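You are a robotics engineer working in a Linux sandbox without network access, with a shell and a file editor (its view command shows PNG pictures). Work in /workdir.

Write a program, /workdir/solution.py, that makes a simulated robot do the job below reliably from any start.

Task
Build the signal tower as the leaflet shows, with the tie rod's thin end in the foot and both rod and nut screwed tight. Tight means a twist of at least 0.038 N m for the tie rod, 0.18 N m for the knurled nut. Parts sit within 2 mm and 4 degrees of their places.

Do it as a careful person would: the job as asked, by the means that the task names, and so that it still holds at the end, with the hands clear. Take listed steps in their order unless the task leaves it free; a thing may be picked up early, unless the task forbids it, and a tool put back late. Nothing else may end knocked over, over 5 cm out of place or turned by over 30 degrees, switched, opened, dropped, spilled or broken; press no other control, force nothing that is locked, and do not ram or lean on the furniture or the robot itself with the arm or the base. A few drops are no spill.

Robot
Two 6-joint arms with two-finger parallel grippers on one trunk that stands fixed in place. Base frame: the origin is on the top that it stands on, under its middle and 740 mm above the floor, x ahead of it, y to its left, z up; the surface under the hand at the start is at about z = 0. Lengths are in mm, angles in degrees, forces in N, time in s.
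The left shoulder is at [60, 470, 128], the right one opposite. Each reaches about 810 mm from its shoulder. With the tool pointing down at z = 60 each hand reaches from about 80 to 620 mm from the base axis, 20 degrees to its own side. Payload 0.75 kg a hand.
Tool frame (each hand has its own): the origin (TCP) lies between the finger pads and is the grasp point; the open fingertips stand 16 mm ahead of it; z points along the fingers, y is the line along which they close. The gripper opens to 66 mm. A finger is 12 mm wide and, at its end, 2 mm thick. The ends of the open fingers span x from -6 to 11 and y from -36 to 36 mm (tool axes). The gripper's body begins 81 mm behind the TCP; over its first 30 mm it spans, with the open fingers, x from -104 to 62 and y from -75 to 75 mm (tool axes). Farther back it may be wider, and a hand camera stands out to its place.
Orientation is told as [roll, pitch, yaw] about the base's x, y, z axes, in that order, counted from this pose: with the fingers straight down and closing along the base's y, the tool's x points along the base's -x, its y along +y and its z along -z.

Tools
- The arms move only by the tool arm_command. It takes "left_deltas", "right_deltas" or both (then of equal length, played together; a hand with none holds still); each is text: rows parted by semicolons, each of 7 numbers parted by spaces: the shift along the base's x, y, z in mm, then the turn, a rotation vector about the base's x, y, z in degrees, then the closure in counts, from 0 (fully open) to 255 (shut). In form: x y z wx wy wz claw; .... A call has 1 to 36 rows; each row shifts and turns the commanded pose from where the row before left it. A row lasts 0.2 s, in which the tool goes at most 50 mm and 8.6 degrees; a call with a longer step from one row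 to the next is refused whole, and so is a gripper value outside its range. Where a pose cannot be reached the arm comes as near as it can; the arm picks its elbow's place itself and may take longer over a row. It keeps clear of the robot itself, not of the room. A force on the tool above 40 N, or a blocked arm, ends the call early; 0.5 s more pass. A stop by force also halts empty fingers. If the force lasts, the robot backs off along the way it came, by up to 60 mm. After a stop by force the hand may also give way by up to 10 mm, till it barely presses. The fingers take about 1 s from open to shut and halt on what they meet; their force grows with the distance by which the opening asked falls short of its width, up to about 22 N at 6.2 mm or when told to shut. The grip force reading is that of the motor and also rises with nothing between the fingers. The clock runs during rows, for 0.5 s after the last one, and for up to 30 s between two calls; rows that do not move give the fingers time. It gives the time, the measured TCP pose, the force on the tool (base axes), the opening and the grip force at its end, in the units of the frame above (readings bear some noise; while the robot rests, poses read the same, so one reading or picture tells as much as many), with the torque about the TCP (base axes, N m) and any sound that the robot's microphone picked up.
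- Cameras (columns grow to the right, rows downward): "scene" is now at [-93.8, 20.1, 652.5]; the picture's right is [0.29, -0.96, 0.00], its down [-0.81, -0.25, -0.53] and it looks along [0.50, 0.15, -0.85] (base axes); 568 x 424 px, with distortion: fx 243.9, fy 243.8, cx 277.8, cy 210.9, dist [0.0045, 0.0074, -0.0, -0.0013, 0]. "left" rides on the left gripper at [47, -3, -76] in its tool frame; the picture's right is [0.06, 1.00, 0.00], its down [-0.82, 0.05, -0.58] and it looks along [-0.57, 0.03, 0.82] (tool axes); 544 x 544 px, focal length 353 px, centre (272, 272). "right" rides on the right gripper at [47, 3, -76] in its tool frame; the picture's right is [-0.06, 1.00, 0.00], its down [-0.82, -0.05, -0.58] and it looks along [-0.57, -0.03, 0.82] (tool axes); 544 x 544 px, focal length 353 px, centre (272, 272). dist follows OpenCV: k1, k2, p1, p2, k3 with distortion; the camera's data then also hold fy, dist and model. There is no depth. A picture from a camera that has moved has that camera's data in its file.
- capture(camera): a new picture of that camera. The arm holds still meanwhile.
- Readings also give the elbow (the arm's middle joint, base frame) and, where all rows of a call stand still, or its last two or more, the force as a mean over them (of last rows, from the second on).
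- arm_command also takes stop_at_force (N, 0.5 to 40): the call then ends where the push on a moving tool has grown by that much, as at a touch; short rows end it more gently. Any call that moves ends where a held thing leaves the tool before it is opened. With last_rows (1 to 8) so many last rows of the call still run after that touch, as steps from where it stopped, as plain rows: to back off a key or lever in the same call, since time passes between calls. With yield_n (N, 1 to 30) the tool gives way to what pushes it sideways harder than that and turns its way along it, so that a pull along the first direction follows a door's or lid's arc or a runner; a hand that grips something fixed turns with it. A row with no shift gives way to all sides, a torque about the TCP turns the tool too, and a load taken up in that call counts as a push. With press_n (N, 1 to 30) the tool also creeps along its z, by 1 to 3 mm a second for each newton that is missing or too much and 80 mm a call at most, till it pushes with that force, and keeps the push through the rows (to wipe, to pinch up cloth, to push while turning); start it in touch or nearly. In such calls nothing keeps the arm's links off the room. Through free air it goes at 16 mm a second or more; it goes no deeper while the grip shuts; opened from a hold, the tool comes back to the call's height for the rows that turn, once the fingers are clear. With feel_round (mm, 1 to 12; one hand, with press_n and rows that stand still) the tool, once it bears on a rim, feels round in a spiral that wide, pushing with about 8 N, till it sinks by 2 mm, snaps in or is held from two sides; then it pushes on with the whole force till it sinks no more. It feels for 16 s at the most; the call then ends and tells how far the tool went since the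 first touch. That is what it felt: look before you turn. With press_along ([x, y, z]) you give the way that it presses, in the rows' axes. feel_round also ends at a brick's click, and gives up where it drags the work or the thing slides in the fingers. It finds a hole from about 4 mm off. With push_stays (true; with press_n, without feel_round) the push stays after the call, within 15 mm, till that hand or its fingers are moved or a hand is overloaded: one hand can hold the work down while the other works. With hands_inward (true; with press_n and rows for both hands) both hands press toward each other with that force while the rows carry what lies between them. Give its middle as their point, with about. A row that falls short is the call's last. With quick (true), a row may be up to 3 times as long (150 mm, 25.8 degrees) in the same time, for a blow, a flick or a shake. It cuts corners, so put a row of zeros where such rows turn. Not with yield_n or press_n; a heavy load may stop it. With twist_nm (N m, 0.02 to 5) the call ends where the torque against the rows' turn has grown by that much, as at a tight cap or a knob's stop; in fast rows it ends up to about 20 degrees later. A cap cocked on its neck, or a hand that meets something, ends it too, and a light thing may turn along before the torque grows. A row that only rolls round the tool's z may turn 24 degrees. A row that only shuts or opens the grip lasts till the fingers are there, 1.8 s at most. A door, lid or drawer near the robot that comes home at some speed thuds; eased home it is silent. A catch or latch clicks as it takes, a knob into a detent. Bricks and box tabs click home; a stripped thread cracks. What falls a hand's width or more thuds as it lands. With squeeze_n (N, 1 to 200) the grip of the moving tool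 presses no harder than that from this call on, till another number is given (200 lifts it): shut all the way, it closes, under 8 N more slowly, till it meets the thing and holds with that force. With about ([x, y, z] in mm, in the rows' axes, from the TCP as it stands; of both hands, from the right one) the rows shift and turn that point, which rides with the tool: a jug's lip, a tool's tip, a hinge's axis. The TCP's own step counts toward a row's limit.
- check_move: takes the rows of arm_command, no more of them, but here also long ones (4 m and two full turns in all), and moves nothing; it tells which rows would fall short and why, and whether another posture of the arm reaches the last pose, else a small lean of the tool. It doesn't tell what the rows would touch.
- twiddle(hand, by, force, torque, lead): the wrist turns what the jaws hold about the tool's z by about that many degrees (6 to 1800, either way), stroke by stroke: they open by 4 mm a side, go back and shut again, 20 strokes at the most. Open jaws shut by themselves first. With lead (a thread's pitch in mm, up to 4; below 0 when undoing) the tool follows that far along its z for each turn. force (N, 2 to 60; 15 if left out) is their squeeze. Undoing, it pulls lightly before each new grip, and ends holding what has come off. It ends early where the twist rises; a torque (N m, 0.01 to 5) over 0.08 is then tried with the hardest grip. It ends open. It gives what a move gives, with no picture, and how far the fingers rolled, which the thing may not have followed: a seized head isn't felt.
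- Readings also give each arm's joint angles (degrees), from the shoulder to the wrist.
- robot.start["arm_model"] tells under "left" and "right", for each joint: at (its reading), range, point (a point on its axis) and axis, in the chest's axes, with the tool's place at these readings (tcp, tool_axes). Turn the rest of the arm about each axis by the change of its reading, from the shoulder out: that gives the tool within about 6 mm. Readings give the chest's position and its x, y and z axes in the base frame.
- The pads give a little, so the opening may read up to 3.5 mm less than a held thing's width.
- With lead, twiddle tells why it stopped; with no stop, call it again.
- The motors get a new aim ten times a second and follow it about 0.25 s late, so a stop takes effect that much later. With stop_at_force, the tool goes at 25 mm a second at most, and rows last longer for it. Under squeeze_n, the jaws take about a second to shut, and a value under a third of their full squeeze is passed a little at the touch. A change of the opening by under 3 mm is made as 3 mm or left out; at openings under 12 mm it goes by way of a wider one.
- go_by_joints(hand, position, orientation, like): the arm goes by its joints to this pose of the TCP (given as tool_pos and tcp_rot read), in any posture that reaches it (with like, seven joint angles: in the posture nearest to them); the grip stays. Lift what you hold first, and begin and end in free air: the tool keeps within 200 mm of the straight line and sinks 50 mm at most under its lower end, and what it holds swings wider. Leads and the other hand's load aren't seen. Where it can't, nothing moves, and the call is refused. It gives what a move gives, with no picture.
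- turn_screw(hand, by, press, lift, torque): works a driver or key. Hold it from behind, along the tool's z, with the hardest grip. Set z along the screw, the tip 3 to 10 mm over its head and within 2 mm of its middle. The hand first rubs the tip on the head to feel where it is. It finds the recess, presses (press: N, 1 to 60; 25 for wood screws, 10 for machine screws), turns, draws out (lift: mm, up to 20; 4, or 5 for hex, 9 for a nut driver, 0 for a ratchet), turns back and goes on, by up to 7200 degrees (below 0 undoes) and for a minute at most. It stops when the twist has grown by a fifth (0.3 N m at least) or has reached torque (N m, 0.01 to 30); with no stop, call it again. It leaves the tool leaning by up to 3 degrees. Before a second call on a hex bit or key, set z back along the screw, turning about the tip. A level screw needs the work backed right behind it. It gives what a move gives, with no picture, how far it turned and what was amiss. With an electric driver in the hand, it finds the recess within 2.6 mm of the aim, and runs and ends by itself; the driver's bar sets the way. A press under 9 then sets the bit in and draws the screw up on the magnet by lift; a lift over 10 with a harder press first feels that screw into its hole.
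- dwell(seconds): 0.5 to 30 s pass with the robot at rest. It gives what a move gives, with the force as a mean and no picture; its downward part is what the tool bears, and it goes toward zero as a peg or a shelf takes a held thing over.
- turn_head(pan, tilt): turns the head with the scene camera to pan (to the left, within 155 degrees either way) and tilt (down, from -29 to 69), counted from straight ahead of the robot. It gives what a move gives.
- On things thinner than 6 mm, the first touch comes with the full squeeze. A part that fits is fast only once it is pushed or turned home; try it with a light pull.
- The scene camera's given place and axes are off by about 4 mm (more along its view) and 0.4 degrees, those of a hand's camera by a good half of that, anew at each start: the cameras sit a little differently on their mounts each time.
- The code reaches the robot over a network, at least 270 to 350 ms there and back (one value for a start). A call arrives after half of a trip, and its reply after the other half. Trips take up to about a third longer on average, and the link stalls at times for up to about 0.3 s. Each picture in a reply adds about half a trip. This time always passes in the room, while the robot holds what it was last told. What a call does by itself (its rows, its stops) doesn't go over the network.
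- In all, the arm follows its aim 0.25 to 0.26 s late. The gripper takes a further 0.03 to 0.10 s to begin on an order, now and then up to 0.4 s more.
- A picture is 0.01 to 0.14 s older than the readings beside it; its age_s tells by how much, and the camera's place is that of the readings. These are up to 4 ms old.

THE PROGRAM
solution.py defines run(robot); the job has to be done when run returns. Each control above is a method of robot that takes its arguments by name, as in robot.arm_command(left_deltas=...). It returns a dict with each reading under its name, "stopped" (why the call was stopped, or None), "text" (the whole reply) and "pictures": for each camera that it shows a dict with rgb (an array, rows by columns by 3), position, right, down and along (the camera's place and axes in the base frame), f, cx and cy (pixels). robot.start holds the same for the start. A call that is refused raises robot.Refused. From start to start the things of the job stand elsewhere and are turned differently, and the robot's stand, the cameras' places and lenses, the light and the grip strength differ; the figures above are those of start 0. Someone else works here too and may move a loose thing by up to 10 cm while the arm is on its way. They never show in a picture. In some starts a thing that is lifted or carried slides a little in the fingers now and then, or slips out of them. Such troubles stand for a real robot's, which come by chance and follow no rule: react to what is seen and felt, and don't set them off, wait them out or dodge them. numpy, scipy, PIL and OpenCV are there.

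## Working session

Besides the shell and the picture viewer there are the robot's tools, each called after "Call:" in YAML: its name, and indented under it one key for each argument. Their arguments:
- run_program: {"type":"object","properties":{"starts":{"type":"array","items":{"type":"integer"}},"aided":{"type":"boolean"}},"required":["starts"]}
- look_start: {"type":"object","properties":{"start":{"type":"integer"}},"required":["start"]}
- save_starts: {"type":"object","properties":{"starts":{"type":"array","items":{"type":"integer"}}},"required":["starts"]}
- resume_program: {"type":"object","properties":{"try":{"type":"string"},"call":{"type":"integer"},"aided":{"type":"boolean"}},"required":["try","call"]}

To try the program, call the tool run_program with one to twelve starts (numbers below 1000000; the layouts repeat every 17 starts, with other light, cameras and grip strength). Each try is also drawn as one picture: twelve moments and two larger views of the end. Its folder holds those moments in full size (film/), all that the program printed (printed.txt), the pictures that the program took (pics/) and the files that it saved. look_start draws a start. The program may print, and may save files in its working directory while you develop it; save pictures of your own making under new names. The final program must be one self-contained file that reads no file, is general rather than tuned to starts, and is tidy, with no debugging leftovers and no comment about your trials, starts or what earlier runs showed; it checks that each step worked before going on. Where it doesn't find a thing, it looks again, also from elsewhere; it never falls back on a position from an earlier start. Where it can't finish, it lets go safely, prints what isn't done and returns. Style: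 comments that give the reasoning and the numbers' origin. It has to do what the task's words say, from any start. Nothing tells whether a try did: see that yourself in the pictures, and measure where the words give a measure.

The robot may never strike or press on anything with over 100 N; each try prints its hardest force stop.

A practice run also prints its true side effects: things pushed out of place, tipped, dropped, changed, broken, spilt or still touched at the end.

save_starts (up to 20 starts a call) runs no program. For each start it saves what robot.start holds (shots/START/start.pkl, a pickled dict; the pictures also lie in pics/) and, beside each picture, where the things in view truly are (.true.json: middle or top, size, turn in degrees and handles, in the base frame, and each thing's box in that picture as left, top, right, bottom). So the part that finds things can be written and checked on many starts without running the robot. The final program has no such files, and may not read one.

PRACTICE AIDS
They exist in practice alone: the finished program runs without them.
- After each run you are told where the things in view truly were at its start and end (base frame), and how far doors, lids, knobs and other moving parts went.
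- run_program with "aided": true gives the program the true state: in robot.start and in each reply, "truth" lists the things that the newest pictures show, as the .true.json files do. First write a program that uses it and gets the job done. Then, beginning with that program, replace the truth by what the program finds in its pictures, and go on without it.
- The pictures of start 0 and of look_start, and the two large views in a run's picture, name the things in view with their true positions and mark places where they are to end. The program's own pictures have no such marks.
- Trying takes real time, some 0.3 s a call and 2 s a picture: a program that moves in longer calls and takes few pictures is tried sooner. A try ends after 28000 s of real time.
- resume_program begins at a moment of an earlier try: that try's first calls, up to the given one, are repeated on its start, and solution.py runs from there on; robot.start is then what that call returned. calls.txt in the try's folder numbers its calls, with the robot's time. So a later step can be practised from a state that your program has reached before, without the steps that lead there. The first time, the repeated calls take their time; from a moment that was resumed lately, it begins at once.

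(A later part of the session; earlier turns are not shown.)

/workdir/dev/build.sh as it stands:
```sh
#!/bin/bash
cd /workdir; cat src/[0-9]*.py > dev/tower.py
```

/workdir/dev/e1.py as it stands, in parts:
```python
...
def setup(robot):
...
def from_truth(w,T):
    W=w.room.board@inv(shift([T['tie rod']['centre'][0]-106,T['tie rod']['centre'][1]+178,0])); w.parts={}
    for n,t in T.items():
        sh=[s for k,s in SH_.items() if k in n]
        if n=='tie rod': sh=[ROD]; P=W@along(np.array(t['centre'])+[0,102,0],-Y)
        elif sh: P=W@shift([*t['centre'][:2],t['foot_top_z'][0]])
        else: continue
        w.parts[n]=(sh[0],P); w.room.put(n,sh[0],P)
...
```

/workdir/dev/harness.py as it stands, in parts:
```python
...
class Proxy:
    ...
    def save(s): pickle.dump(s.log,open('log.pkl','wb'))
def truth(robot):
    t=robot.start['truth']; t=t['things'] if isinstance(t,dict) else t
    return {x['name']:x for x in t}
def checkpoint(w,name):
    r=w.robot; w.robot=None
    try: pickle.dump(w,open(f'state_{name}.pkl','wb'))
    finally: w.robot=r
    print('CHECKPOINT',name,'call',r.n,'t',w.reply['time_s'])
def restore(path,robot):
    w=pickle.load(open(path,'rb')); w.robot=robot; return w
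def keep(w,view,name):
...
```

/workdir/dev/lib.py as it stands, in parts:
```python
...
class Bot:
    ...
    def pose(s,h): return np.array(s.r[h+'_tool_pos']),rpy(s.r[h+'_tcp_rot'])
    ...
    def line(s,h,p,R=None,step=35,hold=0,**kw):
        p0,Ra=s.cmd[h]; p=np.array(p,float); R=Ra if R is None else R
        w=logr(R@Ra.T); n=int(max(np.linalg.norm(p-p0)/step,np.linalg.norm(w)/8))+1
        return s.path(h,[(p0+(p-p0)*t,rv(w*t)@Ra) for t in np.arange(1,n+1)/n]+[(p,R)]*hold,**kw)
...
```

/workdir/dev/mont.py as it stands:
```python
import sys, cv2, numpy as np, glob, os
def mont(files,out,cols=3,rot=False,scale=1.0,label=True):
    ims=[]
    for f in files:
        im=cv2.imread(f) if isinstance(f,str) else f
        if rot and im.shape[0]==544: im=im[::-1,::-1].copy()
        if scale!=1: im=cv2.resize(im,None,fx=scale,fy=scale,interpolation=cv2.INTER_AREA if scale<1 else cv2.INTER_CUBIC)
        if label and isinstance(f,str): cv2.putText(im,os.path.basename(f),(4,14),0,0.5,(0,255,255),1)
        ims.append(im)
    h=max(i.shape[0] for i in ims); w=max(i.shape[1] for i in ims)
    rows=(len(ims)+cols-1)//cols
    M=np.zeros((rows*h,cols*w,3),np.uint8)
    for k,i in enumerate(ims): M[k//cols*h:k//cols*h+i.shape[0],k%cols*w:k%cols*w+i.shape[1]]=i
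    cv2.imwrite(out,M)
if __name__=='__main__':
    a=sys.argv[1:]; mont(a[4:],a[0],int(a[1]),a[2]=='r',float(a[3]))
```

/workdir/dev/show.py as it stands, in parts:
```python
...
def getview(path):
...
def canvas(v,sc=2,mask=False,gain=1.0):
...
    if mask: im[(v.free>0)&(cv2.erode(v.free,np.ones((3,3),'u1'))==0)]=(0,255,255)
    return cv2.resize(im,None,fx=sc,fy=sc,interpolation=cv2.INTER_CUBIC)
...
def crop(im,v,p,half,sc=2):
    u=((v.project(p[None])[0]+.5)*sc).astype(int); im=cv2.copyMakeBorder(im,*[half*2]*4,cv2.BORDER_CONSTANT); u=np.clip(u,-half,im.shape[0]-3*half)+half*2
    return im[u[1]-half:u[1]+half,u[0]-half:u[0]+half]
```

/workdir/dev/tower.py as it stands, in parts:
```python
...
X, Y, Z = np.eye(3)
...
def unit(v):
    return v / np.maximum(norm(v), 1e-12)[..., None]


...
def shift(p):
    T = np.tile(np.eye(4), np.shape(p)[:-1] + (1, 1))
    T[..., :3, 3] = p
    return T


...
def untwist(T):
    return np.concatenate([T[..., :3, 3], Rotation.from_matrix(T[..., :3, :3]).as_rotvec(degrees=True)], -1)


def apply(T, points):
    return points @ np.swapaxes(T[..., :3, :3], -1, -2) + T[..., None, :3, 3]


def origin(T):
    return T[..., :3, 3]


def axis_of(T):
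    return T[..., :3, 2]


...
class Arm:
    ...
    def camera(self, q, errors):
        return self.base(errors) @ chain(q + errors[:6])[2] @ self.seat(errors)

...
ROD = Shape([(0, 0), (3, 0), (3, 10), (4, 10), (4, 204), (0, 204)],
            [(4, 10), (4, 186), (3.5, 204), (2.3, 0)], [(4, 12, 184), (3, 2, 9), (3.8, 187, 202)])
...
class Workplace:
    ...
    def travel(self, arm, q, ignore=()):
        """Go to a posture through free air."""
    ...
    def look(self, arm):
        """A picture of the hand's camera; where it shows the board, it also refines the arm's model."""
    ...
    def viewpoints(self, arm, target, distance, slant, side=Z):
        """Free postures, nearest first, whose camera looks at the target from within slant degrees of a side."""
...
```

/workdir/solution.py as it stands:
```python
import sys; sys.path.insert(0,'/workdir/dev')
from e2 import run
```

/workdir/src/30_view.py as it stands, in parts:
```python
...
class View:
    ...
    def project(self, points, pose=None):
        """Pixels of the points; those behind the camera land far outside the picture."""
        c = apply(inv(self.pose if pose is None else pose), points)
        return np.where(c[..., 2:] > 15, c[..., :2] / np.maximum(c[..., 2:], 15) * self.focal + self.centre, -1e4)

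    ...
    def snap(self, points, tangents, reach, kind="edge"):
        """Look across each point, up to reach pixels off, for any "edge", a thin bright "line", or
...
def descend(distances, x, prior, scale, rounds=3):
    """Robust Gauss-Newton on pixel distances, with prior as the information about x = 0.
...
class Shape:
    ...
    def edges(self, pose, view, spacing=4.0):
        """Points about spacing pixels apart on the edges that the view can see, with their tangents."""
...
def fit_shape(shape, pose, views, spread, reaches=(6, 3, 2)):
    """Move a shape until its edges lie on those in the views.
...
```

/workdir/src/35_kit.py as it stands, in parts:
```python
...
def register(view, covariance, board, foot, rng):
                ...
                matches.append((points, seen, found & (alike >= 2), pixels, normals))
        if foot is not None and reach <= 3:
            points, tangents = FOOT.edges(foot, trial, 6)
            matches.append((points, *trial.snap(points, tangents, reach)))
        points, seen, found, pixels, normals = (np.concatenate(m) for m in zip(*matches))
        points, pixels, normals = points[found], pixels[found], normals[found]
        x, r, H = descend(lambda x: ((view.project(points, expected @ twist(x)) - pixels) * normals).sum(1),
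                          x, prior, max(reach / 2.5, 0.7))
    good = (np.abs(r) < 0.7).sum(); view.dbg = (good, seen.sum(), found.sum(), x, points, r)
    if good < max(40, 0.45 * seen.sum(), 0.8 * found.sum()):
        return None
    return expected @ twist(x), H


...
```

```bash
cd /workdir; cat dev/harness.py dev/show.py dev/e1.py dev/e2.py
```

```text
import pickle, sys, os, time, traceback, copy
sys.path.insert(0,'/workdir/dev')
import numpy as np
np.set_printoptions(precision=2,suppress=True,linewidth=200)
class Proxy:
    def __init__(s,robot):
        s._r=robot; s.start=robot.start; s.Refused=robot.Refused; s.n=0; s.log=[('start',{},s._slim(robot.start))]
    def _slim(s,r):
        r=dict(r)
        if r.get('pictures'): r['pictures']={k:{a:b for a,b in v.items() if a!='rgb'} for k,v in r['pictures'].items()}
        return r
    def __getattr__(s,name):
        if name.startswith('__'): raise AttributeError(name)
        def f(**kw):
            r=getattr(s._r,name)(**kw); s.n+=1; s.log.append((name,kw,s._slim(r))); return r
        return f
    def save(s): pickle.dump(s.log,open('log.pkl','wb'))
def truth(robot):
    t=robot.start['truth']; t=t['things'] if isinstance(t,dict) else t
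    return {x['name']:x for x in t}
def checkpoint(w,name):
    r=w.robot; w.robot=None
    try: pickle.dump(w,open(f'state_{name}.pkl','wb'))
    finally: w.robot=r
    print('CHECKPOINT',name,'call',r.n,'t',w.reply['time_s'])
def restore(path,robot):
    w=pickle.load(open(path,'rb')); w.robot=robot; return w
def keep(w,view,name):
    v=copy.copy(view); v.image=None; v.rgb=np.clip(v.rgb.round(),0,255).astype('u1'); pickle.dump((v,[copy.deepcopy(a) for a in w.arms]),open(f'view_{name}.pkl','wb'))
from harness import *
from tower import *
from mont import mont
def getview(path):
    v,arms=pickle.load(open(path,'rb')); v.rgb=v.rgb.astype('f4'); v.image=cv2.GaussianBlur(np.sqrt(v.rgb/255),(0,0),0.8); return v,arms
def canvas(v,sc=2,mask=False,gain=1.0):
    im=(255*np.clip(v.rgb[...,::-1]/255.,0,1)**(1/gain)).astype('u1')
    if mask: im[(v.free>0)&(cv2.erode(v.free,np.ones((3,3),'u1'))==0)]=(0,255,255)
    return cv2.resize(im,None,fx=sc,fy=sc,interpolation=cv2.INTER_CUBIC)
def dots(im,v,P,col=(0,255,0),sc=2,r=1):
    for u in v.project(P):
        if u[0]>-1e3 and abs(u).max()<5000: cv2.circle(im,tuple(((u+.5)*sc-.5).round().astype(int)),r,col,-1)
    return im
def crop(im,v,p,half,sc=2):
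    u=((v.project(p[None])[0]+.5)*sc).astype(int); im=cv2.copyMakeBorder(im,*[half*2]*4,cv2.BORDER_CONSTANT); u=np.clip(u,-half,im.shape[0]-3*half)+half*2
    return im[u[1]-half:u[1]+half,u[0]-half:u[0]+half]
from harness import *
from tower import *
def setup(robot):
    w=Workplace(robot)
    w.room.board,foot,s=find_board(View(robot.start['pictures']['scene'],w.casts['scene']))
    for a in w.arms: w.command_joints(a,a.q)
    for a in w.arms: w.park(a)
    w.read(robot.turn_head(pan=0,tilt=62))
    w.room.board,foot,s=find_board(w.capture('scene')); print('board',untwist(w.room.board),origin(foot))
    w.views=[]
    for a in w.arms:
        B=origin(w.room.board); views=[]
        for k,(t,d,sl) in enumerate([([B[0]+60,a.side*300,0],300,20),([130,a.side*300,0],300,20),([130,a.side*130,0],300,20),([B[0]+70,B[1]+a.side*120,0],300,20),
                       (origin(foot),240,35),(origin(foot),200,40),(origin(foot),260,40)]):
            qs=w.viewpoints(a,np.array(t,float),d,sl)[:40]
            gain=[np.linalg.slogdet(a.expect_camera(q)[1])[1]-np.abs(q-a.q).max()/25 for q in qs]
            w.travel(a,qs[np.argmax(gain)]); v=w.look(a); views.append(v); keep(w,v,f'{a.name}{k}')
            print(a.name,k,a.q.round(0),bool(v.registered),np.sqrt(np.diag(a.expect_camera(a.q)[1]))[[0,3]],w.reply['time_s'])
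            if k==4 and w.foot is None:
                for u in views: u.pose=a.camera(u.q,a.errors)
                w.foot,sc,cov=fit_shape(FOOT,foot,views[2:],[8,8,.05,.02],(9,6,3,2)); print('foot',origin(w.foot),sc,apply(inv(w.room.board),origin(w.foot)[None]))
        w.views+=[(a,v) for v in views]
        print(a.errors); w.park(a)
    for a,v in w.views: v.pose=a.camera(v.q,a.errors)
    w.room.things['foot base']=(w.foot,58,0,18); w.room.things['foot']=(w.foot,26,0,54)
    return w
SH_={'tier':TIER,'buzzer':TIER,'cover':COVER,'nut':NUT}
def from_truth(w,T):
    W=w.room.board@inv(shift([T['tie rod']['centre'][0]-106,T['tie rod']['centre'][1]+178,0])); w.parts={}
    for n,t in T.items():
        sh=[s for k,s in SH_.items() if k in n]
        if n=='tie rod': sh=[ROD]; P=W@along(np.array(t['centre'])+[0,102,0],-Y)
        elif sh: P=W@shift([*t['centre'][:2],t['foot_top_z'][0]])
        else: continue
        w.parts[n]=(sh[0],P); w.room.put(n,sh[0],P)
def run(robot):
    robot=Proxy(robot)
    try:
        w=setup(robot); from_truth(w,truth(robot)); checkpoint(w,'a')
    finally: robot.save()
from e1 import *
AZ=np.arange(0,360,5.)
def best(w,arm,Ts,ignore,gap=None,need=4,load=None):
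    qs=arm.joints(Ts); c=comfort(qs).min(1); ok=c>2; cl=np.full(len(Ts),-99.)
    if ok.any(): cl[ok]=w.clearance(arm,qs[ok].reshape(-1,6),gap,ignore,load).reshape(ok.sum(),-1).min(1)
    sc=np.where(ok&(cl>need),np.minimum(c,25)+2*np.minimum(cl,15)-np.nan_to_num(np.abs(qs[:,0]-arm.q).max(1))/15,-1e9)
    k=sc.argmax(); assert sc[k]>-1e8,(c.max(),cl.max()); return k
def pick(w,arm,name,lean,h,depth=0,need=2):
    sh,P=w.parts[name]; G=tool_pose(Z*h,AZ,lean)@shift(-Z*depth)
    k=best(w,arm,np.stack([shift(Z*z)@P@G for z in (60,30,0)],1),(name,),66,need); G=G[k]
    w.travel(arm,arm.joints(shift(Z*60)@P@G)); v=w.look(arm); keep(w,v,name[:3]+'_pre')
    P,sc,cov=fit_shape(sh,P,[v],[3,3,.5,.5]); w.parts[name]=(sh,P); print(name,origin(P),sc,bool(v.registered),arm.q)
    T=P@G; w.straight(arm,shift(Z*25)@T); print(' above',origin(arm.tool())-origin(T))
    w.straight(arm,T,10); print(' down',origin(arm.tool())-origin(T),untwist(inv(T)@arm.tool())[3:]); n=w.robot.n
    print(' settle',w.settle(arm,np.zeros(3),origin(T),1.5),w.robot.n-n)
    w.grip(arm,0); print(' gap',arm.gap,w.reply[arm.name+'_gripper_force'])
    I=inv(arm.tool())@P; w.loads[arm]=(sh,I); del w.room.things[name]
    w.straight(arm,shift(Z*70)@arm.tool()); v=w.look(arm); keep(w,v,name[:3]+'_held')
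    Tt=arm.tool(v.q); Q,sc,cov=fit_shape(sh,Tt@I,[v],[2,2,2,4]); print(' held',untwist(inv(Tt@I)@Q),sc,np.sqrt(np.diag(cov)),arm.gap)
    w.loads[arm]=(sh,inv(Tt)@Q); return G
def put(w,arm,name):
    sh,I=w.loads[arm]; P=w.parts[name][1]; Ts=P@turn(2,AZ)@inv(I)
    k=best(w,arm,np.stack([shift(Z*z)@Ts for z in (60,30,3)],1),('floor',),66,1); T=Ts[k]
    w.travel(arm,arm.joints(shift(Z*60)@T)); w.straight(arm,shift(Z*8)@T); w.straight(arm,T,3); w.grip(arm,66); del w.loads[arm]
    w.straight(arm,shift(Z*70)@T); w.room.put(name,sh,P)
def display(w,arm,name,tag,side=Y):
    sh,I=w.loads[arm]; o=w.other(arm); P=along(np.array([230,-20,210.]),-side)
    Ts=P@turn(2,AZ)@inv(I); k=best(w,arm,Ts[:,None],('arm',),None,20); w.travel(arm,arm.joints(Ts[k]))
    for j,d in enumerate((unit(np.array([-.1,1,.25])),unit(np.array([-.8,1,.7])))):
        P=arm.tool()@I; w.travel(o,w.viewpoints(o,origin(P),170,6,d)[0]); v=w.look(o); v.P=arm.tool()@I; keep(w,v,f'{tag}{j}')
    w.park(o)
def run(robot):
    robot=Proxy(robot)
    try:
        w=setup(robot); from_truth(w,truth(robot)); checkpoint(w,'a'); R=w.arms[1]
        for name,lean,h,depth in (('blue lamp tier',47,22,0),('buzzer',47,22,0),('tower cover',30,11,10),('knurled nut',0,11,10)):
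            pick(w,R,name,lean,h,depth); display(w,R,name,name[:3]+'_under'); put(w,R,name)
        checkpoint(w,'b')
    finally: robot.save()
```

View /workdir/start0/pics/000_scene.png

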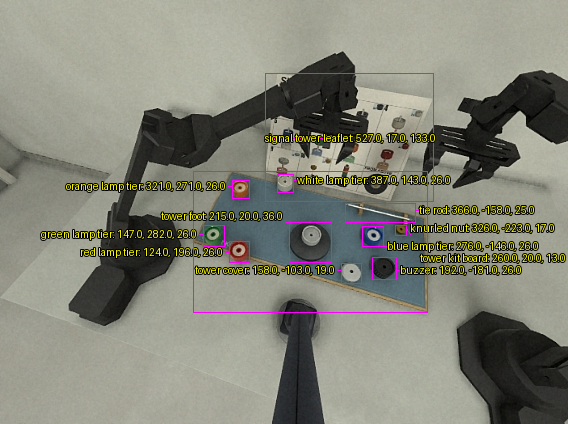

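```bash
cd /workdir; ls runs/009_start0 runs/009_start0/pics | head -120; cat runs/009_start0/printed.txt | cut -c1-220 | head -80; cat dev/mont.py dev/s1.py dev/s3.py
```

```text
runs/009_start0:
calls.txt
film
film.png
log.pkl
pics
printed.txt
solution.py
state_a.pkl
state_b.pkl
view_blu_held.pkl
view_blu_pre.pkl
view_blu_under0.pkl
view_blu_under1.pkl
view_buz_held.pkl
view_buz_pre.pkl
view_buz_under0.pkl
view_buz_under1.pkl
view_knu_held.pkl
view_knu_pre.pkl
view_knu_under0.pkl
view_knu_under1.pkl
view_left0.pkl
view_left1.pkl
view_left2.pkl
view_left3.pkl
view_left4.pkl
view_left5.pkl
view_left6.pkl
view_right0.pkl
view_right1.pkl
view_right2.pkl
view_right3.pkl
view_right4.pkl
view_right5.pkl
view_right6.pkl
view_tow_held.pkl
view_tow_pre.pkl
view_tow_under0.pkl
view_tow_under1.pkl

runs/009_start0/pics:
000_left.json
000_left.png
000_right.json
000_right.png
000_scene.json
000_scene.png
007_scene.json
007_scene.png
009_left.json
009_left.png
012_left.json
012_left.png
014_left.json
014_left.png
017_left.json
017_left.png
019_left.json
019_left.png
022_left.json
022_left.png
024_left.json
024_left.png
028_right.json
028_right.png
031_right.json
031_right.png
033_right.json
033_right.png
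036_right.json
036_right.png
038_right.json
038_right.png
041_right.json
041_right.png
043_right.json
043_right.png
047_right.json
047_right.png
054_right.json
054_right.png
058_left.json
058_left.png
061_left.json
061_left.png
071_right.json
071_right.png
079_right.json
079_right.png
083_left.json
083_left.png
086_left.json
086_left.png
096_right.json
096_right.png
101_right.json
101_right.png
105_left.json
105_left.png
108_left.json
108_left.png
117_right.json
117_right.png
124_right.json
124_right.png
128_left.json
128_left.png
130_left.json
130_left.png
board [255.22  20.29   0.     0.     0.    -0.  ] [213.22  18.29   9.  ]
left 0 [-30.   6.  91. -22.  96. -82.] True [2.76 0.3 ] 13.2
left 1 [-64.  -7. 114. -15. 106. -48.] True [2.16 0.45] 17.4
left 2 [-84.   7.  94.  -2. 105. -25.] True [1.58 0.21] 20.8
left 3 [-61.  13.  88.  19. 100.  18.] True [1.38 0.32] 24.1
left 4 [-87.  17.  93.  39.  81.  47.] True [1.52 0.25] 28.1
foot [213.34  17.91   9.  ] 0.2972651605231867 [[-41.88  -2.38   9.  ]]
left 5 [-91.   6. 120.  77.  45.  83.] False [2.55 0.31] 32.6
left 6 [-96.  -5. 135. 101.  36. 100.] False [2.38 0.33] 36.0
[ 0.28 -0.54  1.28 -0.23 -3.18 -0.61 -9.48 -7.02  5.95  0.4  -0.5  -0.56 -1.91 -1.7  -0.26  0.57  0.41]
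right 0 [ 24.   2. 103.  24.  91.  67.] True [3.26 0.5 ] 45.6
right 1 [ 48.   7. 106.  18. 113.  40.] True [1.68 0.7 ] 49.5
right 2 [ 68.   9.  86.  13. 111.  23.] True [0.92 0.14] 52.9
right 3 [ 68.  23.  71. -22. 109.  -8.] True [0.78 0.13] 56.0
right 4 [ 88.  27.  79. -41.  84. -46.] False [1.26 0.22] 60.1
right 5 [ 84.  16. 103. -54.  43. -87.] False [2.74 0.26] 63.9
right 6 [  91.    0.  115.  -69.   34. -115.] False [2.99 0.33] 67.3
[-1.32 -0.78  0.27  4.6  -0.34 -0.47 -6.09 -1.61 -2.62  0.19  0.24 -1.4   0.49  1.26 -0.03 -0.03 -0.  ]
CHECKPOINT a call 36 t 73.0
blue lamp tier [ 270.79 -147.63    9.11] 0.9018181818181819 True [ 78.49   6.53 123.43 -65.94  53.14 -67.22]
 above [ 0.22 -0.15 26.07]
 down [0.95 0.83 1.21] [ 0.17  0.18 -0.08]
 settle [-0.95 -0.83 -1.21] 0
 gap 47.5 22.0
 held [ 1.84  0.28 -0.85  1.26 -4.96  0.  ] 0.49185667752442996 [0.2  0.19 0.17 1.04 0.99] 47.5
buzzer [ 186.83 -181.21    8.77] 0.6931407942238267 True [ 92.12  -6.31 139.3  -68.45  50.53 -64.5 ]
 above [ 0.41  2.24 26.24]
 down [-0.28  3.   -0.02] [ 0.19  0.13 -0.22]
 settle [-0.4  -1.37 -0.31] 2
 gap 47.1 22.3
 held [-0.47 -0.45 -0.09  0.26  0.16 -0.  ] 0.36721311475409835 [0.19 0.13 0.24 0.65 0.82] 47.1
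tower cover [ 153.21 -102.26    9.49] 0.935672514619883 True [ 85.4   26.27  85.53 -22.27  94.08 -32.91]
 above [ 0.15  0.99 26.87]
 down [0.48 1.4  0.44] [ 0.22 -0.17 -0.16]
 settle [-0.48 -1.4  -0.44] 0
 gap 49.0 21.9
 held [ 0.13  1.72 -0.85 -0.54 -0.45 -0.  ] 0.8934010152284264 [0.04 0.04 0.1  0.47 0.53] 49.0
knurled nut [ 321.14 -222.35    8.7 ] 0.725 True [ 44.25   7.3  107.69  -4.99  65.79   8.32]
 above [ 0.72  0.99 27.07]
 down [1.82 0.21 1.43] [ 0.04 -0.14  0.36]
 settle [-0.78 -0.76 -0.59] 1
 gap 25.1 21.9
 held [-0.49  0.95 -0.72  0.27  1.31  0.  ] 0.6458333333333334 [0.16 0.13 0.33 0.76 0.67] 25.1
CHECKPOINT b call 111 t 238.1
import sys, cv2, numpy as np, glob, os
def mont(files,out,cols=3,rot=False,scale=1.0,label=True):
    ims=[]
    for f in files:
        im=cv2.imread(f) if isinstance(f,str) else f
        if rot and im.shape[0]==544: im=im[::-1,::-1].copy()
        if scale!=1: im=cv2.resize(im,None,fx=scale,fy=scale,interpolation=cv2.INTER_AREA if scale<1 else cv2.INTER_CUBIC)
        if label and isinstance(f,str): cv2.putText(im,os.path.basename(f),(4,14),0,0.5,(0,255,255),1)
        ims.append(im)
    h=max(i.shape[0] for i in ims); w=max(i.shape[1] for i in ims)
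    rows=(len(ims)+cols-1)//cols
    M=np.zeros((rows*h,cols*w,3),np.uint8)
    for k,i in enumerate(ims): M[k//cols*h:k//cols*h+i.shape[0],k%cols*w:k%cols*w+i.shape[1]]=i
    cv2.imwrite(out,M)
if __name__=='__main__':
    a=sys.argv[1:]; mont(a[4:],a[0],int(a[1]),a[2]=='r',float(a[3]))
from show import *
run=sys.argv[1]; w=restore(run+'/state_a.pkl',None); ims=[]
for n in sys.argv[2:]:
    v,arms=getview(f'{run}/view_{n}.pkl'); im=canvas(v,1,True)
    dots(im,v,apply(w.room.board,rectangle(MAT_HALF,9,12)[0]),sc=1); dots(im,v,FOOT.edges(w.foot,v,8)[0],(0,0,255),sc=1); ims.append(im)
mont(ims,'/tmp/m.png',3)
from show import *
run=sys.argv[1]; ims=[]
for j in (0,1):
  for n in ('blu','buz','tow','knu'):
    v,arms=getview(f'{run}/view_{n}_under{j}.pkl'); im=canvas(v,3,False,1.5); ims.append(crop(im,v,origin(v.P),200,3))
for n,sh in (('blu',TIER),('buz',TIER),('tow',COVER),('knu',NUT)):
    v,arms=getview(f'{run}/view_{n}_held.pkl'); im=canvas(v,1,True,1.5); ims.append(im[40:440,72:472])
mont(ims,'/tmp/m.png',4)
```

```bash
cd /workdir; sed -i 's/; view.dbg = (good, seen.sum(), found.sum(), x, points, r)//' src/35_kit.py; dev/build.sh
cat > dev/e3.py <<'EOF'
from e2 import *
def run(robot):
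    robot=Proxy(robot)
    try:
        w=setup(robot); from_truth(w,truth(robot)); checkpoint(w,'a'); L,R=w.arms
        P=w.parts['tie rod'][1]
        k=0
        for name,t,dist,sides in (('rod',apply(P,Z[None]*12)[0],130,[(0,0,1),(-1,0,1),(-.3,.8,1)]),('rod',apply(P,Z[None]*190)[0],130,[(0,0,1),(-1,-.3,1),(0,-1,1)]),('rod',apply(P,Z[None]*100)[0],190,[(0,0,1)]),
              ('blu',origin(w.parts['blue lamp tier'][1])+Z*25,140,[(0,0,1),(0,-1,1.2),(-1,0,1.2)]),
              ('buz',origin(w.parts['buzzer'][1])+Z*25,140,[(0,0,1),(0,-1,1.2),(1,0,1.2)]),
              ('knu',origin(w.parts['knurled nut'][1])+Z*12,135,[(0,0,1),(0,-1,1.2),(-1,0,1.2)]),
              ('foo',origin(w.foot)+Z*50,135,[(0,0,1),(0,-1,1.2),(1,0,1.2)])):
            for s in sides:
                qs=[]
                for dd in (0,15,30,50,80):
                    qs=w.viewpoints(R,t,dist+dd,8,unit(np.array(s,float)))
                    if len(qs): break
                if not len(qs): print('none',name,s); continue
                w.travel(R,qs[0]); v=w.look(R); keep(w,v,f'c{name}{k}'); print(name,k,dd,bool(v.registered)); k+=1
        checkpoint(w,'b')
    finally: robot.save()
EOF
echo "import sys; sys.path.insert(0,'/workdir/dev')
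from e3 import run" > solution.py
```

```text
(no output)
```

Call:
run_program:
  starts: [0]
  aided: true

```text
start 0: the program ran to its end; ended at 146 s after 74 calls; force stops 0; side effects: none; picture: runs/010_start0/film.png
truly, at the start (base frame, mm): buzzer middle [192.0, -181.0, 26.0], turned 104.0 degrees; white lamp tier middle [387.0, 143.0, 26.0], turned 0.0 degrees; blue lamp tier middle [276.0, -146.0, 26.0], turned -109.0 degrees; green lamp tier middle [147.0, 282.0, 26.0], turned 152.0 degrees; orange lamp tier middle [321.0, 271.0, 26.0], turned -134.0 degrees; red lamp tier middle [124.0, 196.0, 26.0], turned 111.0 degrees; tower cover middle [158.0, -103.0, 19.0], turned -56.0 degrees; tie rod middle [366.0, -158.0, 25.0], turned 0.0 degrees; knurled nut middle [326.0, -223.0, 17.0], turned 97.0 degrees; signal tower leaflet middle [527.0, 17.0, 133.0], turned -90.0 degrees; tower kit board middle [260.0, 20.0, 13.0], turned -90.0 degrees; tower foot middle [215.0, 20.0, 36.0], turned -90.0 degrees
truly, at the end (base frame, mm): buzzer middle [192.0, -181.0, 26.0], turned 104.0 degrees; white lamp tier middle [387.0, 143.0, 26.0], turned 0.0 degrees; blue lamp tier middle [276.0, -146.0, 26.0], turned -109.0 degrees; green lamp tier middle [147.0, 282.0, 26.0], turned 152.0 degrees; orange lamp tier middle [321.0, 271.0, 26.0], turned -134.0 degrees; red lamp tier middle [124.0, 196.0, 26.0], turned 111.0 degrees; tower cover middle [158.0, -103.0, 19.0], turned -56.0 degrees; tie rod middle [366.0, -158.0, 25.0], turned 0.0 degrees; knurled nut middle [326.0, -223.0, 17.0], turned 97.0 degrees; tower foot middle [215.0, 20.0, 36.0], turned -90.0 degrees; tower kit board middle [260.0, 20.0, 13.0], turned -90.0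 degrees; signal tower leaflet middle [527.0, 17.0, 133.0], turned -90.0 degrees
board [256.22  20.27   0.     0.     0.    -0.  ] [213.22  19.27   9.  ]
left 0 [-30.   6.  91. -22.  97. -82.] True [4.18 0.41] 13.6
left 1 [-62. -20. 119. -18. 104. -50.] True [2.27 0.26] 17.8
left 2 [-81.   5.  94.  -6. 104. -29.] True [1.2  0.16] 21.1
left 3 [-39.  26.  66. -10. 117.  12.] True [1.16 0.17] 24.5
left 4 [-78.  37.  48.  20. 120.  43.] True [0.93 0.15] 28.6
foot [211.29  20.01   9.02] 0.8638838475499092 [[-44.93  -0.26   9.02]]
left 5 [-86.  30.  73.  36.  96.  59.] True [0.52 0.09] 31.8
left 6 [-91.   4. 114.  61.  56.  79.] True [0.48 0.08] 35.6
[ -0.46   0.19   0.01   1.64  -2.79  -1.42 -13.24  -2.02  -1.23   0.08  -0.06  -1.06  -2.03   1.53   0.26   0.09   0.07]
right 0 [ 27.  -3. 106.  19.  94.  45.] True [1.96 0.66] 43.6
right 1 [  8. -24. 133.  38.  97.  69.] True [1.75 0.23] 47.6
right 2 [ 44. -33. 136.  51.  63.  87.] True [0.99 0.16] 51.1
right 3 [ 59.  -1.  99.   9.  56. 118.] True [0.56 0.1 ] 54.7
right 4 [ 86.  34.  64. -21.  71. 159.] True [0.5 0.1] 58.2
right 5 [ 59.  24.  85.  27.  53. 160.] True [0.5  0.11] 62.5
right 6 [ 49.  26.  80.  41.  63. 150.] True [0.48 0.1 ] 65.2
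[-1.33 -0.39 -0.14  4.67 -0.31 -0.49 -5.71 -2.63 -3.11  0.15  0.16 -2.17 -0.36  0.52 -0.03 -0.05 -0.01]
CHECKPOINT a call 36 t 69.5
rod 0 15 True
rod 1 50 True
rod 2 50 True
rod 3 15 True
rod 4 50 True
rod 5 50 True
rod 6 0 True
blu 7 0 True
blu 8 15 True
blu 9 15 False
buz 10 0 True
buz 11 15 True
buz 12 15 True
knu 13 15 True
knu 14 50 True
knu 15 50 True
foo 16 0 True
foo 17 0 True
foo 18 0 True
CHECKPOINT b call 74 t 145.2
```

```bash
cd /workdir/dev; cat > s4.py <<'EOF'
from show import *
import glob
run=sys.argv[1]; w=restore(run+'/state_b.pkl',None); R=w.arms[1]
def views(tag):
    out=[]
    for f in sorted(glob.glob(f'{run}/view_c{tag}*.pkl'),key=lambda s:int(''.join(c for c in s.split('view_')[1] if c.isdigit()))):
        v,_=getview(f); v.pose=v.registered[0] if v.registered else R.camera(v.q,R.errors); out.append(v)
    return out
if __name__=='__main__':
    vs=views('rod'); P=w.parts['tie rod'][1]
    P,sc,cov=fit_shape(ROD,P,vs,[3,3,3,2]); print(untwist(P),sc)
    ims=[]
    for v,z in zip(vs[:6],(10,10,10,192,192,192)):
        im=canvas(v,6,False,1.3); ims.append(crop(im,v,apply(P,Z[None]*z)[0],250,6))
    mont(ims,'/tmp/m.png',3)
EOF
python s4.py ../runs/010_start0
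```

```text
[362.28 -55.86  24.93  89.95  -0.    -0.  ] 0.6223479490806223
```

View /tmp/m.png

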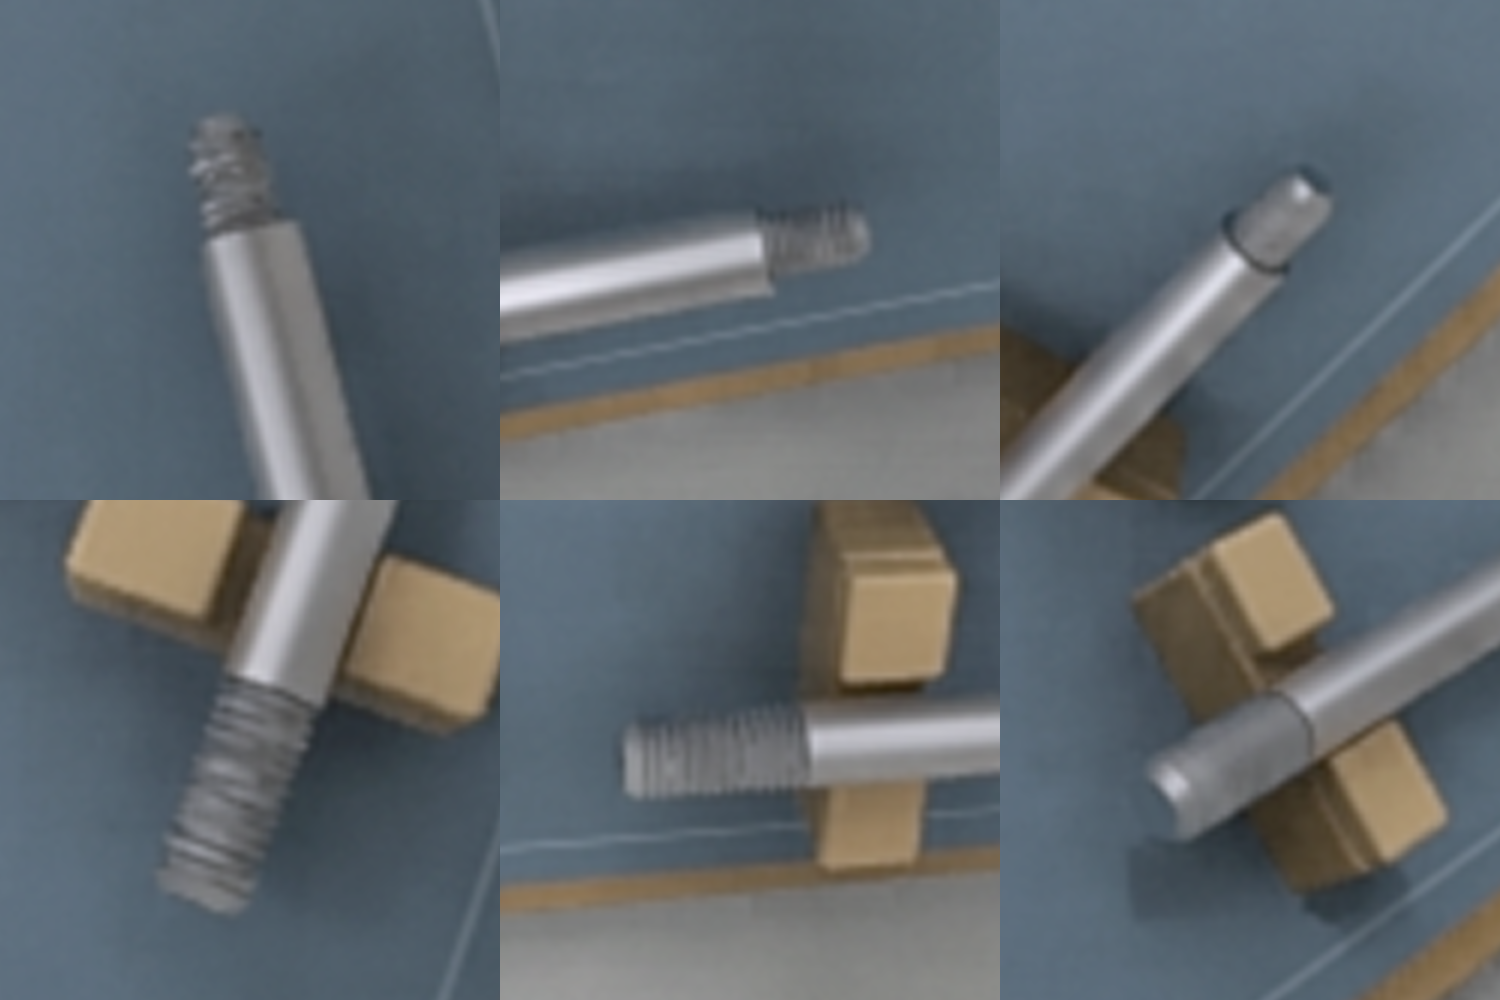

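```bash
cd /workdir/dev; cat > s5.py <<'EOF'
from s4 import *
def rect(v,o,ex,ey,xs,ys,sc):
    gx,gy=np.meshgrid(np.arange(*xs,1/sc),np.arange(*ys,1/sc)); P=o+gx[...,None]*ex+gy[...,None]*ey
    u=v.project(P.reshape(-1,3)).reshape(*gx.shape,2).astype('f4'); im=cv2.remap(canvas(v,1,False,1.3),u,None,cv2.INTER_CUBIC)
    for x in range(int(np.ceil(xs[0])),int(xs[1])):
        X_=int((x-xs[0])*sc); cv2.line(im,(X_,0),(X_,12 if x%5==0 else 5),(0,255,255))
        if x%5==0: cv2.putText(im,str(x),(X_-8,26),0,.4,(0,255,255))
    for y in range(int(np.ceil(ys[0])),int(ys[1])):
        Y_=int((y-ys[0])*sc); cv2.line(im,(0,Y_),(12 if y%5==0 else 5,Y_),(0,255,255))
    return im
if __name__=='__main__':
    vs=views('rod'); P=w.parts['tie rod'][1]
    P,sc,cov=fit_shape(ROD,P,vs,[3,3,3,2]); ims=[]
    for k,xs in ((0,(-4,30)),(3,(176,210)),(1,(-4,30)),(4,(176,210)),(6,(-4,30)),(6,(176,210))):
        v=vs[k]; ey=unit(np.cross(axis_of(P),origin(v.pose)-origin(P))); ims.append(rect(v,origin(P),axis_of(P),ey,xs,(-7,7),20))
    mont(ims,'/tmp/m.png',2)
    im=rect(vs[6],origin(P)+Z*3,axis_of(P),X,(-10,215),(-25,25),6); cv2.imwrite('/tmp/n.png',im)
EOF
python s5.py ../runs/010_start0
```

```text
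(no output)
```

View /tmp/m.png

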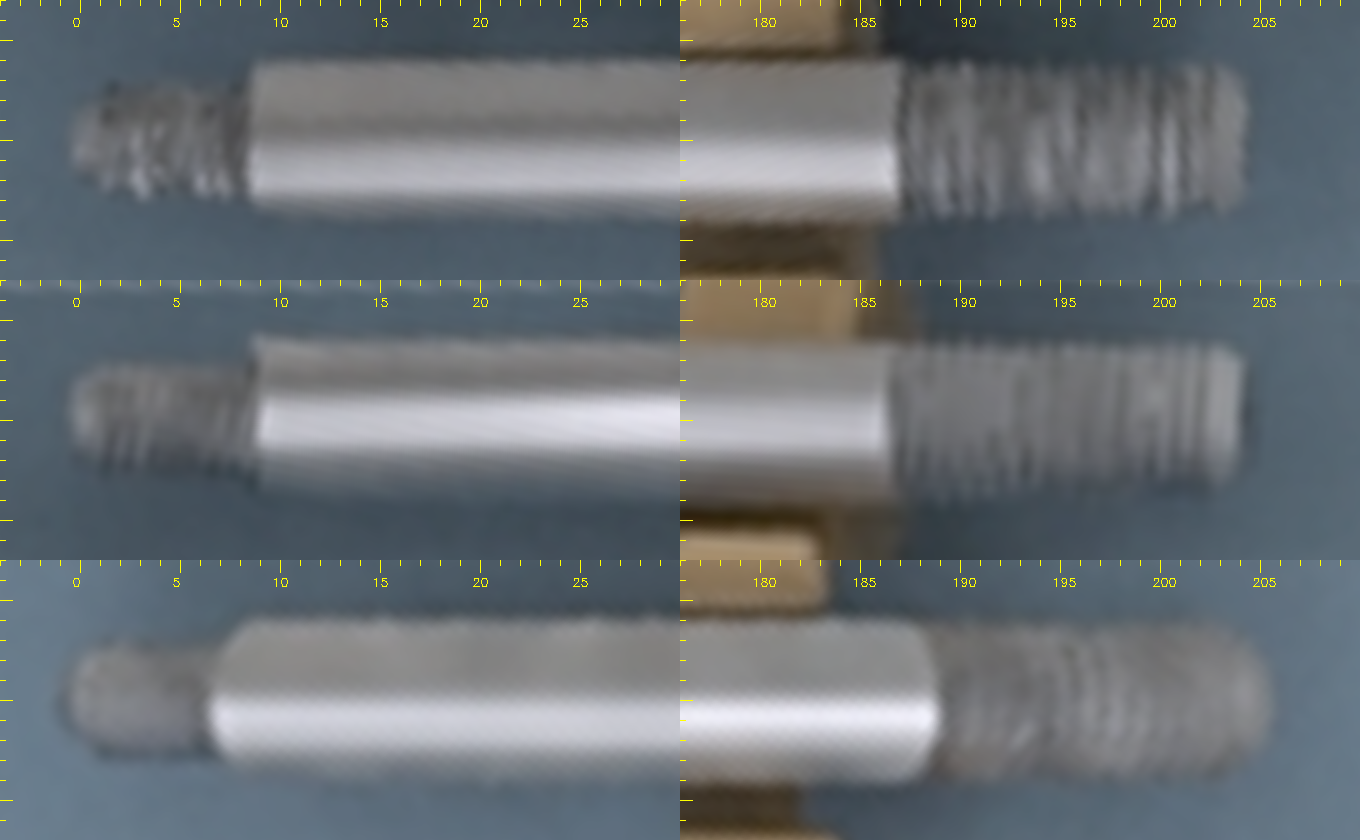

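View /tmp/n.png

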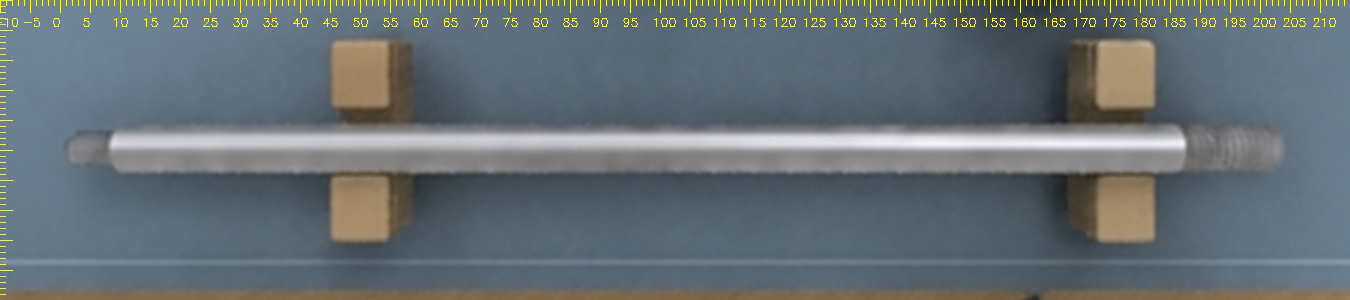

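```bash
cd /workdir/dev; cat > s6.py <<'EOF'
from s4 import *
ims=[]
for tag,n,sh in (('blu','blue lamp tier',TIER),('buz','buzzer',TIER),('knu','knurled nut',NUT),('foo',None,FOOT)):
    P=w.parts[n][1] if n else w.foot
    for v in views(tag):
        sc=5 if tag=='knu' else 2.5
        im=canvas(v,sc,False,2.2 if tag=='buz' else 1.3); ims.append(crop(im,v,origin(P)+Z*(sh.height*.7),200,sc))
mont([ims[i] for i in (0,3,6,9,1,4,7,10,2,5,8,11)],'/tmp/m.png',4)
EOF
python s6.py ../runs/010_start0
```

```text
(no output)
```

View /tmp/m.png

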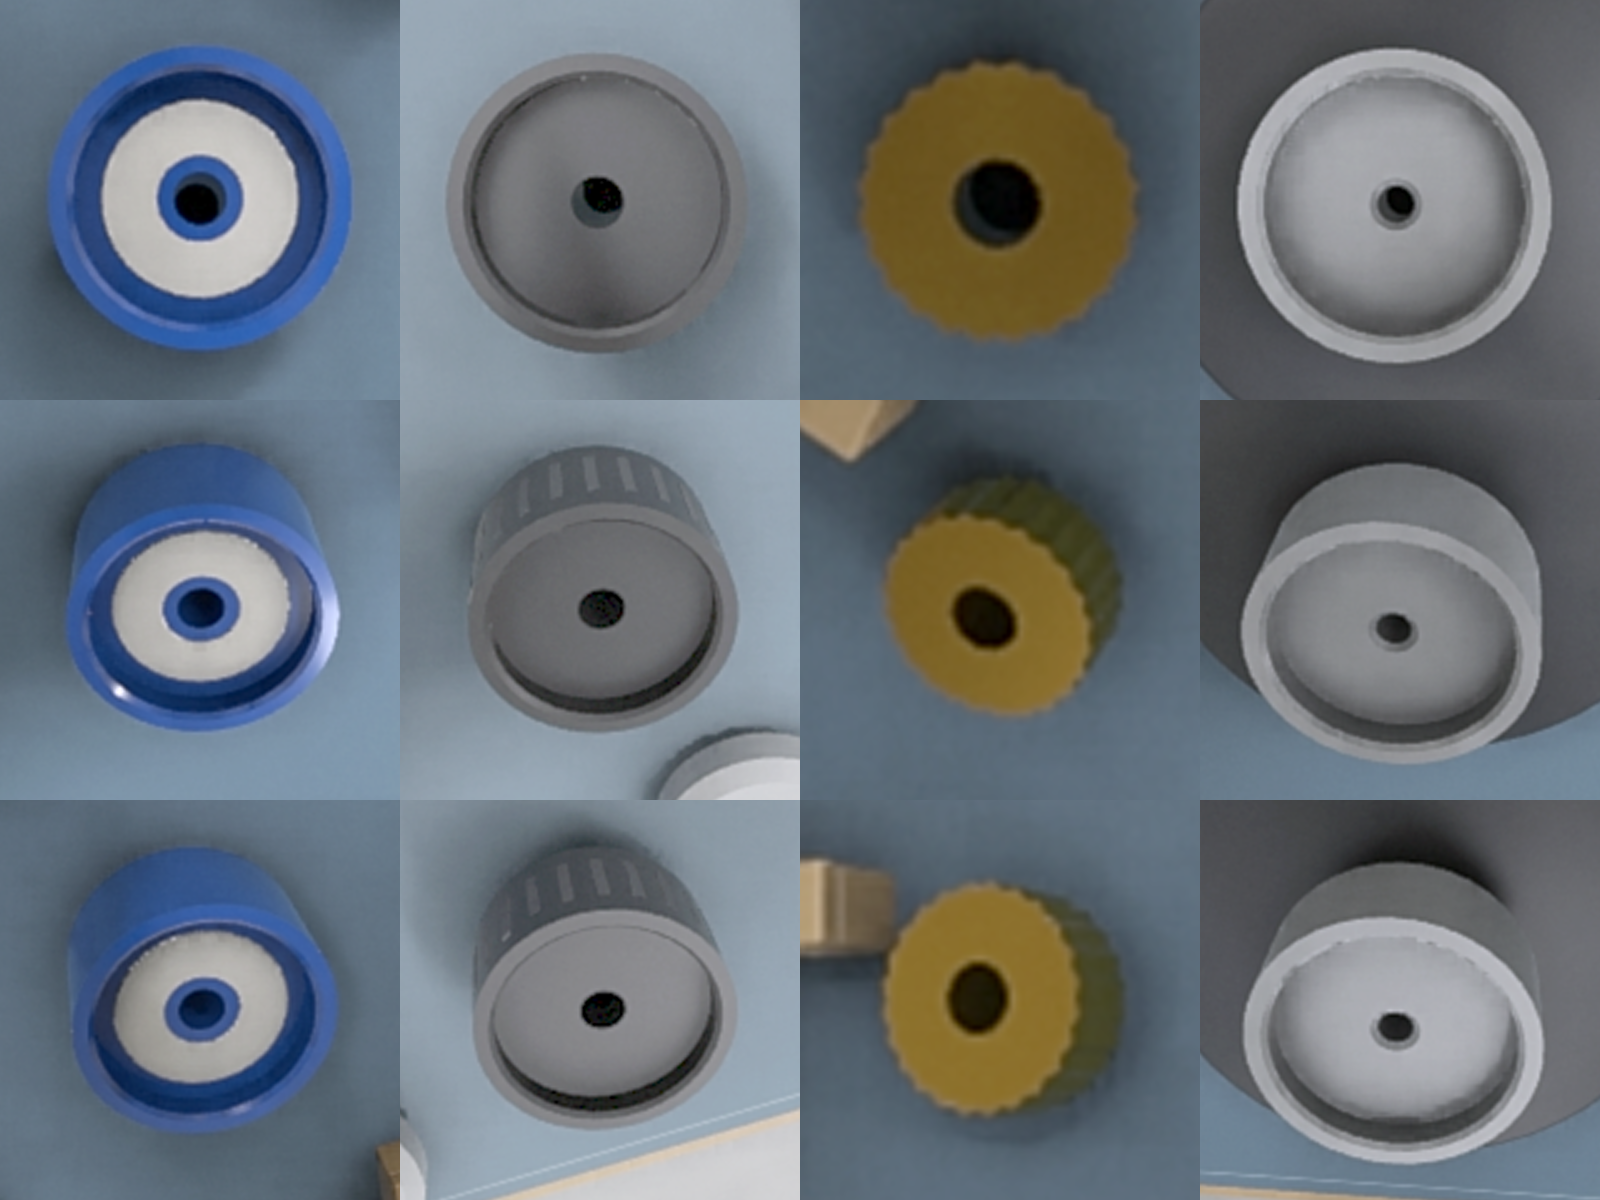

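```bash
cd /workdir/dev; cat > s7.py <<'EOF'
from s4 import *
def refine(sh,P,vs,rings,label,rounds=(3,2,1.5,1.5)):
    rings=np.array(rings,float); n=len(rings); x=np.zeros(2*n+2*len(vs))
    pri=np.diag(np.r_[[1/.7**2]*(2*n),[1/.5**2]*(2*len(vs))]); pri[1,1]=1e4
    for reach in rounds:
        M=[]
        for j,v in enumerate(vs):
            for i in range(n):
                r,z=rings[i]+x[2*i:2*i+2]; s=copy.copy(sh); s.rings=[(r,z)]; s.walls=[]
                off=v.pose[:3,:2]@x[2*n+2*j:2*n+2*j+2]
                p,t=s.edges(shift(off)@P,v,2)
                if len(p)==0: continue
                seen,f,px,nr=v.snap(p,t,reach); loc=apply(inv(shift(off)@P),p[f]); loc[:,2]=0
                M.append((j,i,unit(loc),px[f],nr[f],seen.sum()))
        def d(x):
            return np.concatenate([((vs[j].project(apply(P,u*(rings[i,0]+x[2*i])+Z*(rings[i,1]+x[2*i+1]))+vs[j].pose[:3,:2]@x[2*n+2*j:2*n+2*j+2])-px)*nr).sum(1) for j,i,u,px,nr,_ in M])
        x,r,H=descend(d,x,pri,.5)
    idx=np.concatenate([[m[1]]*len(m[2]) for m in M]); sd=np.sqrt(np.diag(inv(H+pri)))
    print(label,'offsets',x[2*n:])
    for i in range(n): print('  ',rings[i],'->',rings[i]+x[2*i:2*i+2],'share %.2f'%((np.abs(r[idx==i])<.6).sum()/max(1,sum(m[5] for m in M if m[1]==i))),'n',(idx==i).sum())
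if __name__=='__main__':
  for tag,n,sh,rings in (('blu','blue lamp tier',TIER,[(25.05,33),(22.2,33),(21,31.8),(17,27.5),(7.1,27),(4.4,27),(25.05,6),(21,27)]),
                       ('buz','buzzer',TIER,[(25.05,33),(22.2,33),(21,31.8),(4.4,27),(25.05,6),(21,27)]),
                       ('knu','knurled nut',NUT,[(12.8,16),(4,16),(12.8,5)]),
                       ('foo',None,FOOT,[(25.05,54),(22.2,54),(21,52.8),(21,47.6),(4.2,48),(2.8,46.7),(25,33)])):
    vs=views(tag); P=w.parts[n][1] if n else w.foot
    s=copy.copy(sh); s.rings=rings[:1]+([rings[1]] if tag=='knu' else [])
    P,sc,cov=fit_shape(s,P,vs,[3,3,.01,.01]); print(origin(P),sc)
    refine(sh,P,vs,rings,tag)
EOF
python s7.py ../runs/010_start0
```

```text
[ 272.21 -145.95    9.  ] 0.9846743295019157
blu offsets [ 0.01  0.07  0.02 -0.12 -0.04 -0.16]
   [25.05 33.  ] -> [25. 33.] share 0.98 n 298
   [22.2 33. ] -> [22.21 32.73] share 0.81 n 252
   [21.  31.8] -> [20.96 32.  ] share 0.95 n 293
   [17.  27.5] -> [16.85 27.29] share 0.96 n 300
   [ 7.1 27. ] -> [ 7.3  27.07] share 1.00 n 140
   [ 4.4 27. ] -> [ 4.37 26.69] share 0.95 n 81
   [25.05  6.  ] -> [25.03  6.19] share 0.97 n 94
   [21. 27.] -> [21.13 26.56] share 0.47 n 171
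[ 188.27 -180.92    9.  ] 0.9083969465648855
buz offsets [-0.05 -0.1   0.03 -0.07 -0.08 -0.05]
   [25.05 33.  ] -> [24.9 33. ] share 0.97 n 297
   [22.2 33. ] -> [22.06 32.95] share 0.96 n 288
   [21.  31.8] -> [20.86 32.2 ] share 0.78 n 268
   [ 4.4 27. ] -> [ 4.31 26.74] share 0.99 n 82
   [25.05  6.  ] -> [24.87  6.16] share 0.88 n 86
   [21. 27.] -> [20.91 27.2 ] share 0.83 n 208
[ 322.28 -222.84    9.  ] 0.8266666666666667
knu offsets [-0.01 -0.16  0.21 -0.13  0.09  0.05]
   [12.8 16. ] -> [12.59 16.  ] share 0.97 n 217
   [ 4. 16.] -> [ 3.85 16.28] share 0.94 n 65
   [12.8  5. ] -> [12.55  5.28] share 0.79 n 99
[211.3   20.06   9.02] 0.9846153846153847
foo offsets [-0.04 -0.02 -0.04  0.03  0.01  0.07]
   [25.05 54.  ] -> [25.12 54.  ] share 0.98 n 297
   [22.2 54. ] -> [22.12 54.05] share 0.83 n 267
   [21.  52.8] -> [21.13 52.75] share 0.88 n 294
   [21.  47.6] -> [21.07 47.58] share 0.64 n 181
   [ 4.2 48. ] -> [ 4.25 47.62] share 0.67 n 62
   [ 2.8 46.7] -> [ 2.98 46.48] share 1.00 n 57
   [25. 33.] -> [25.04 33.63] share 0.89 n 90
```

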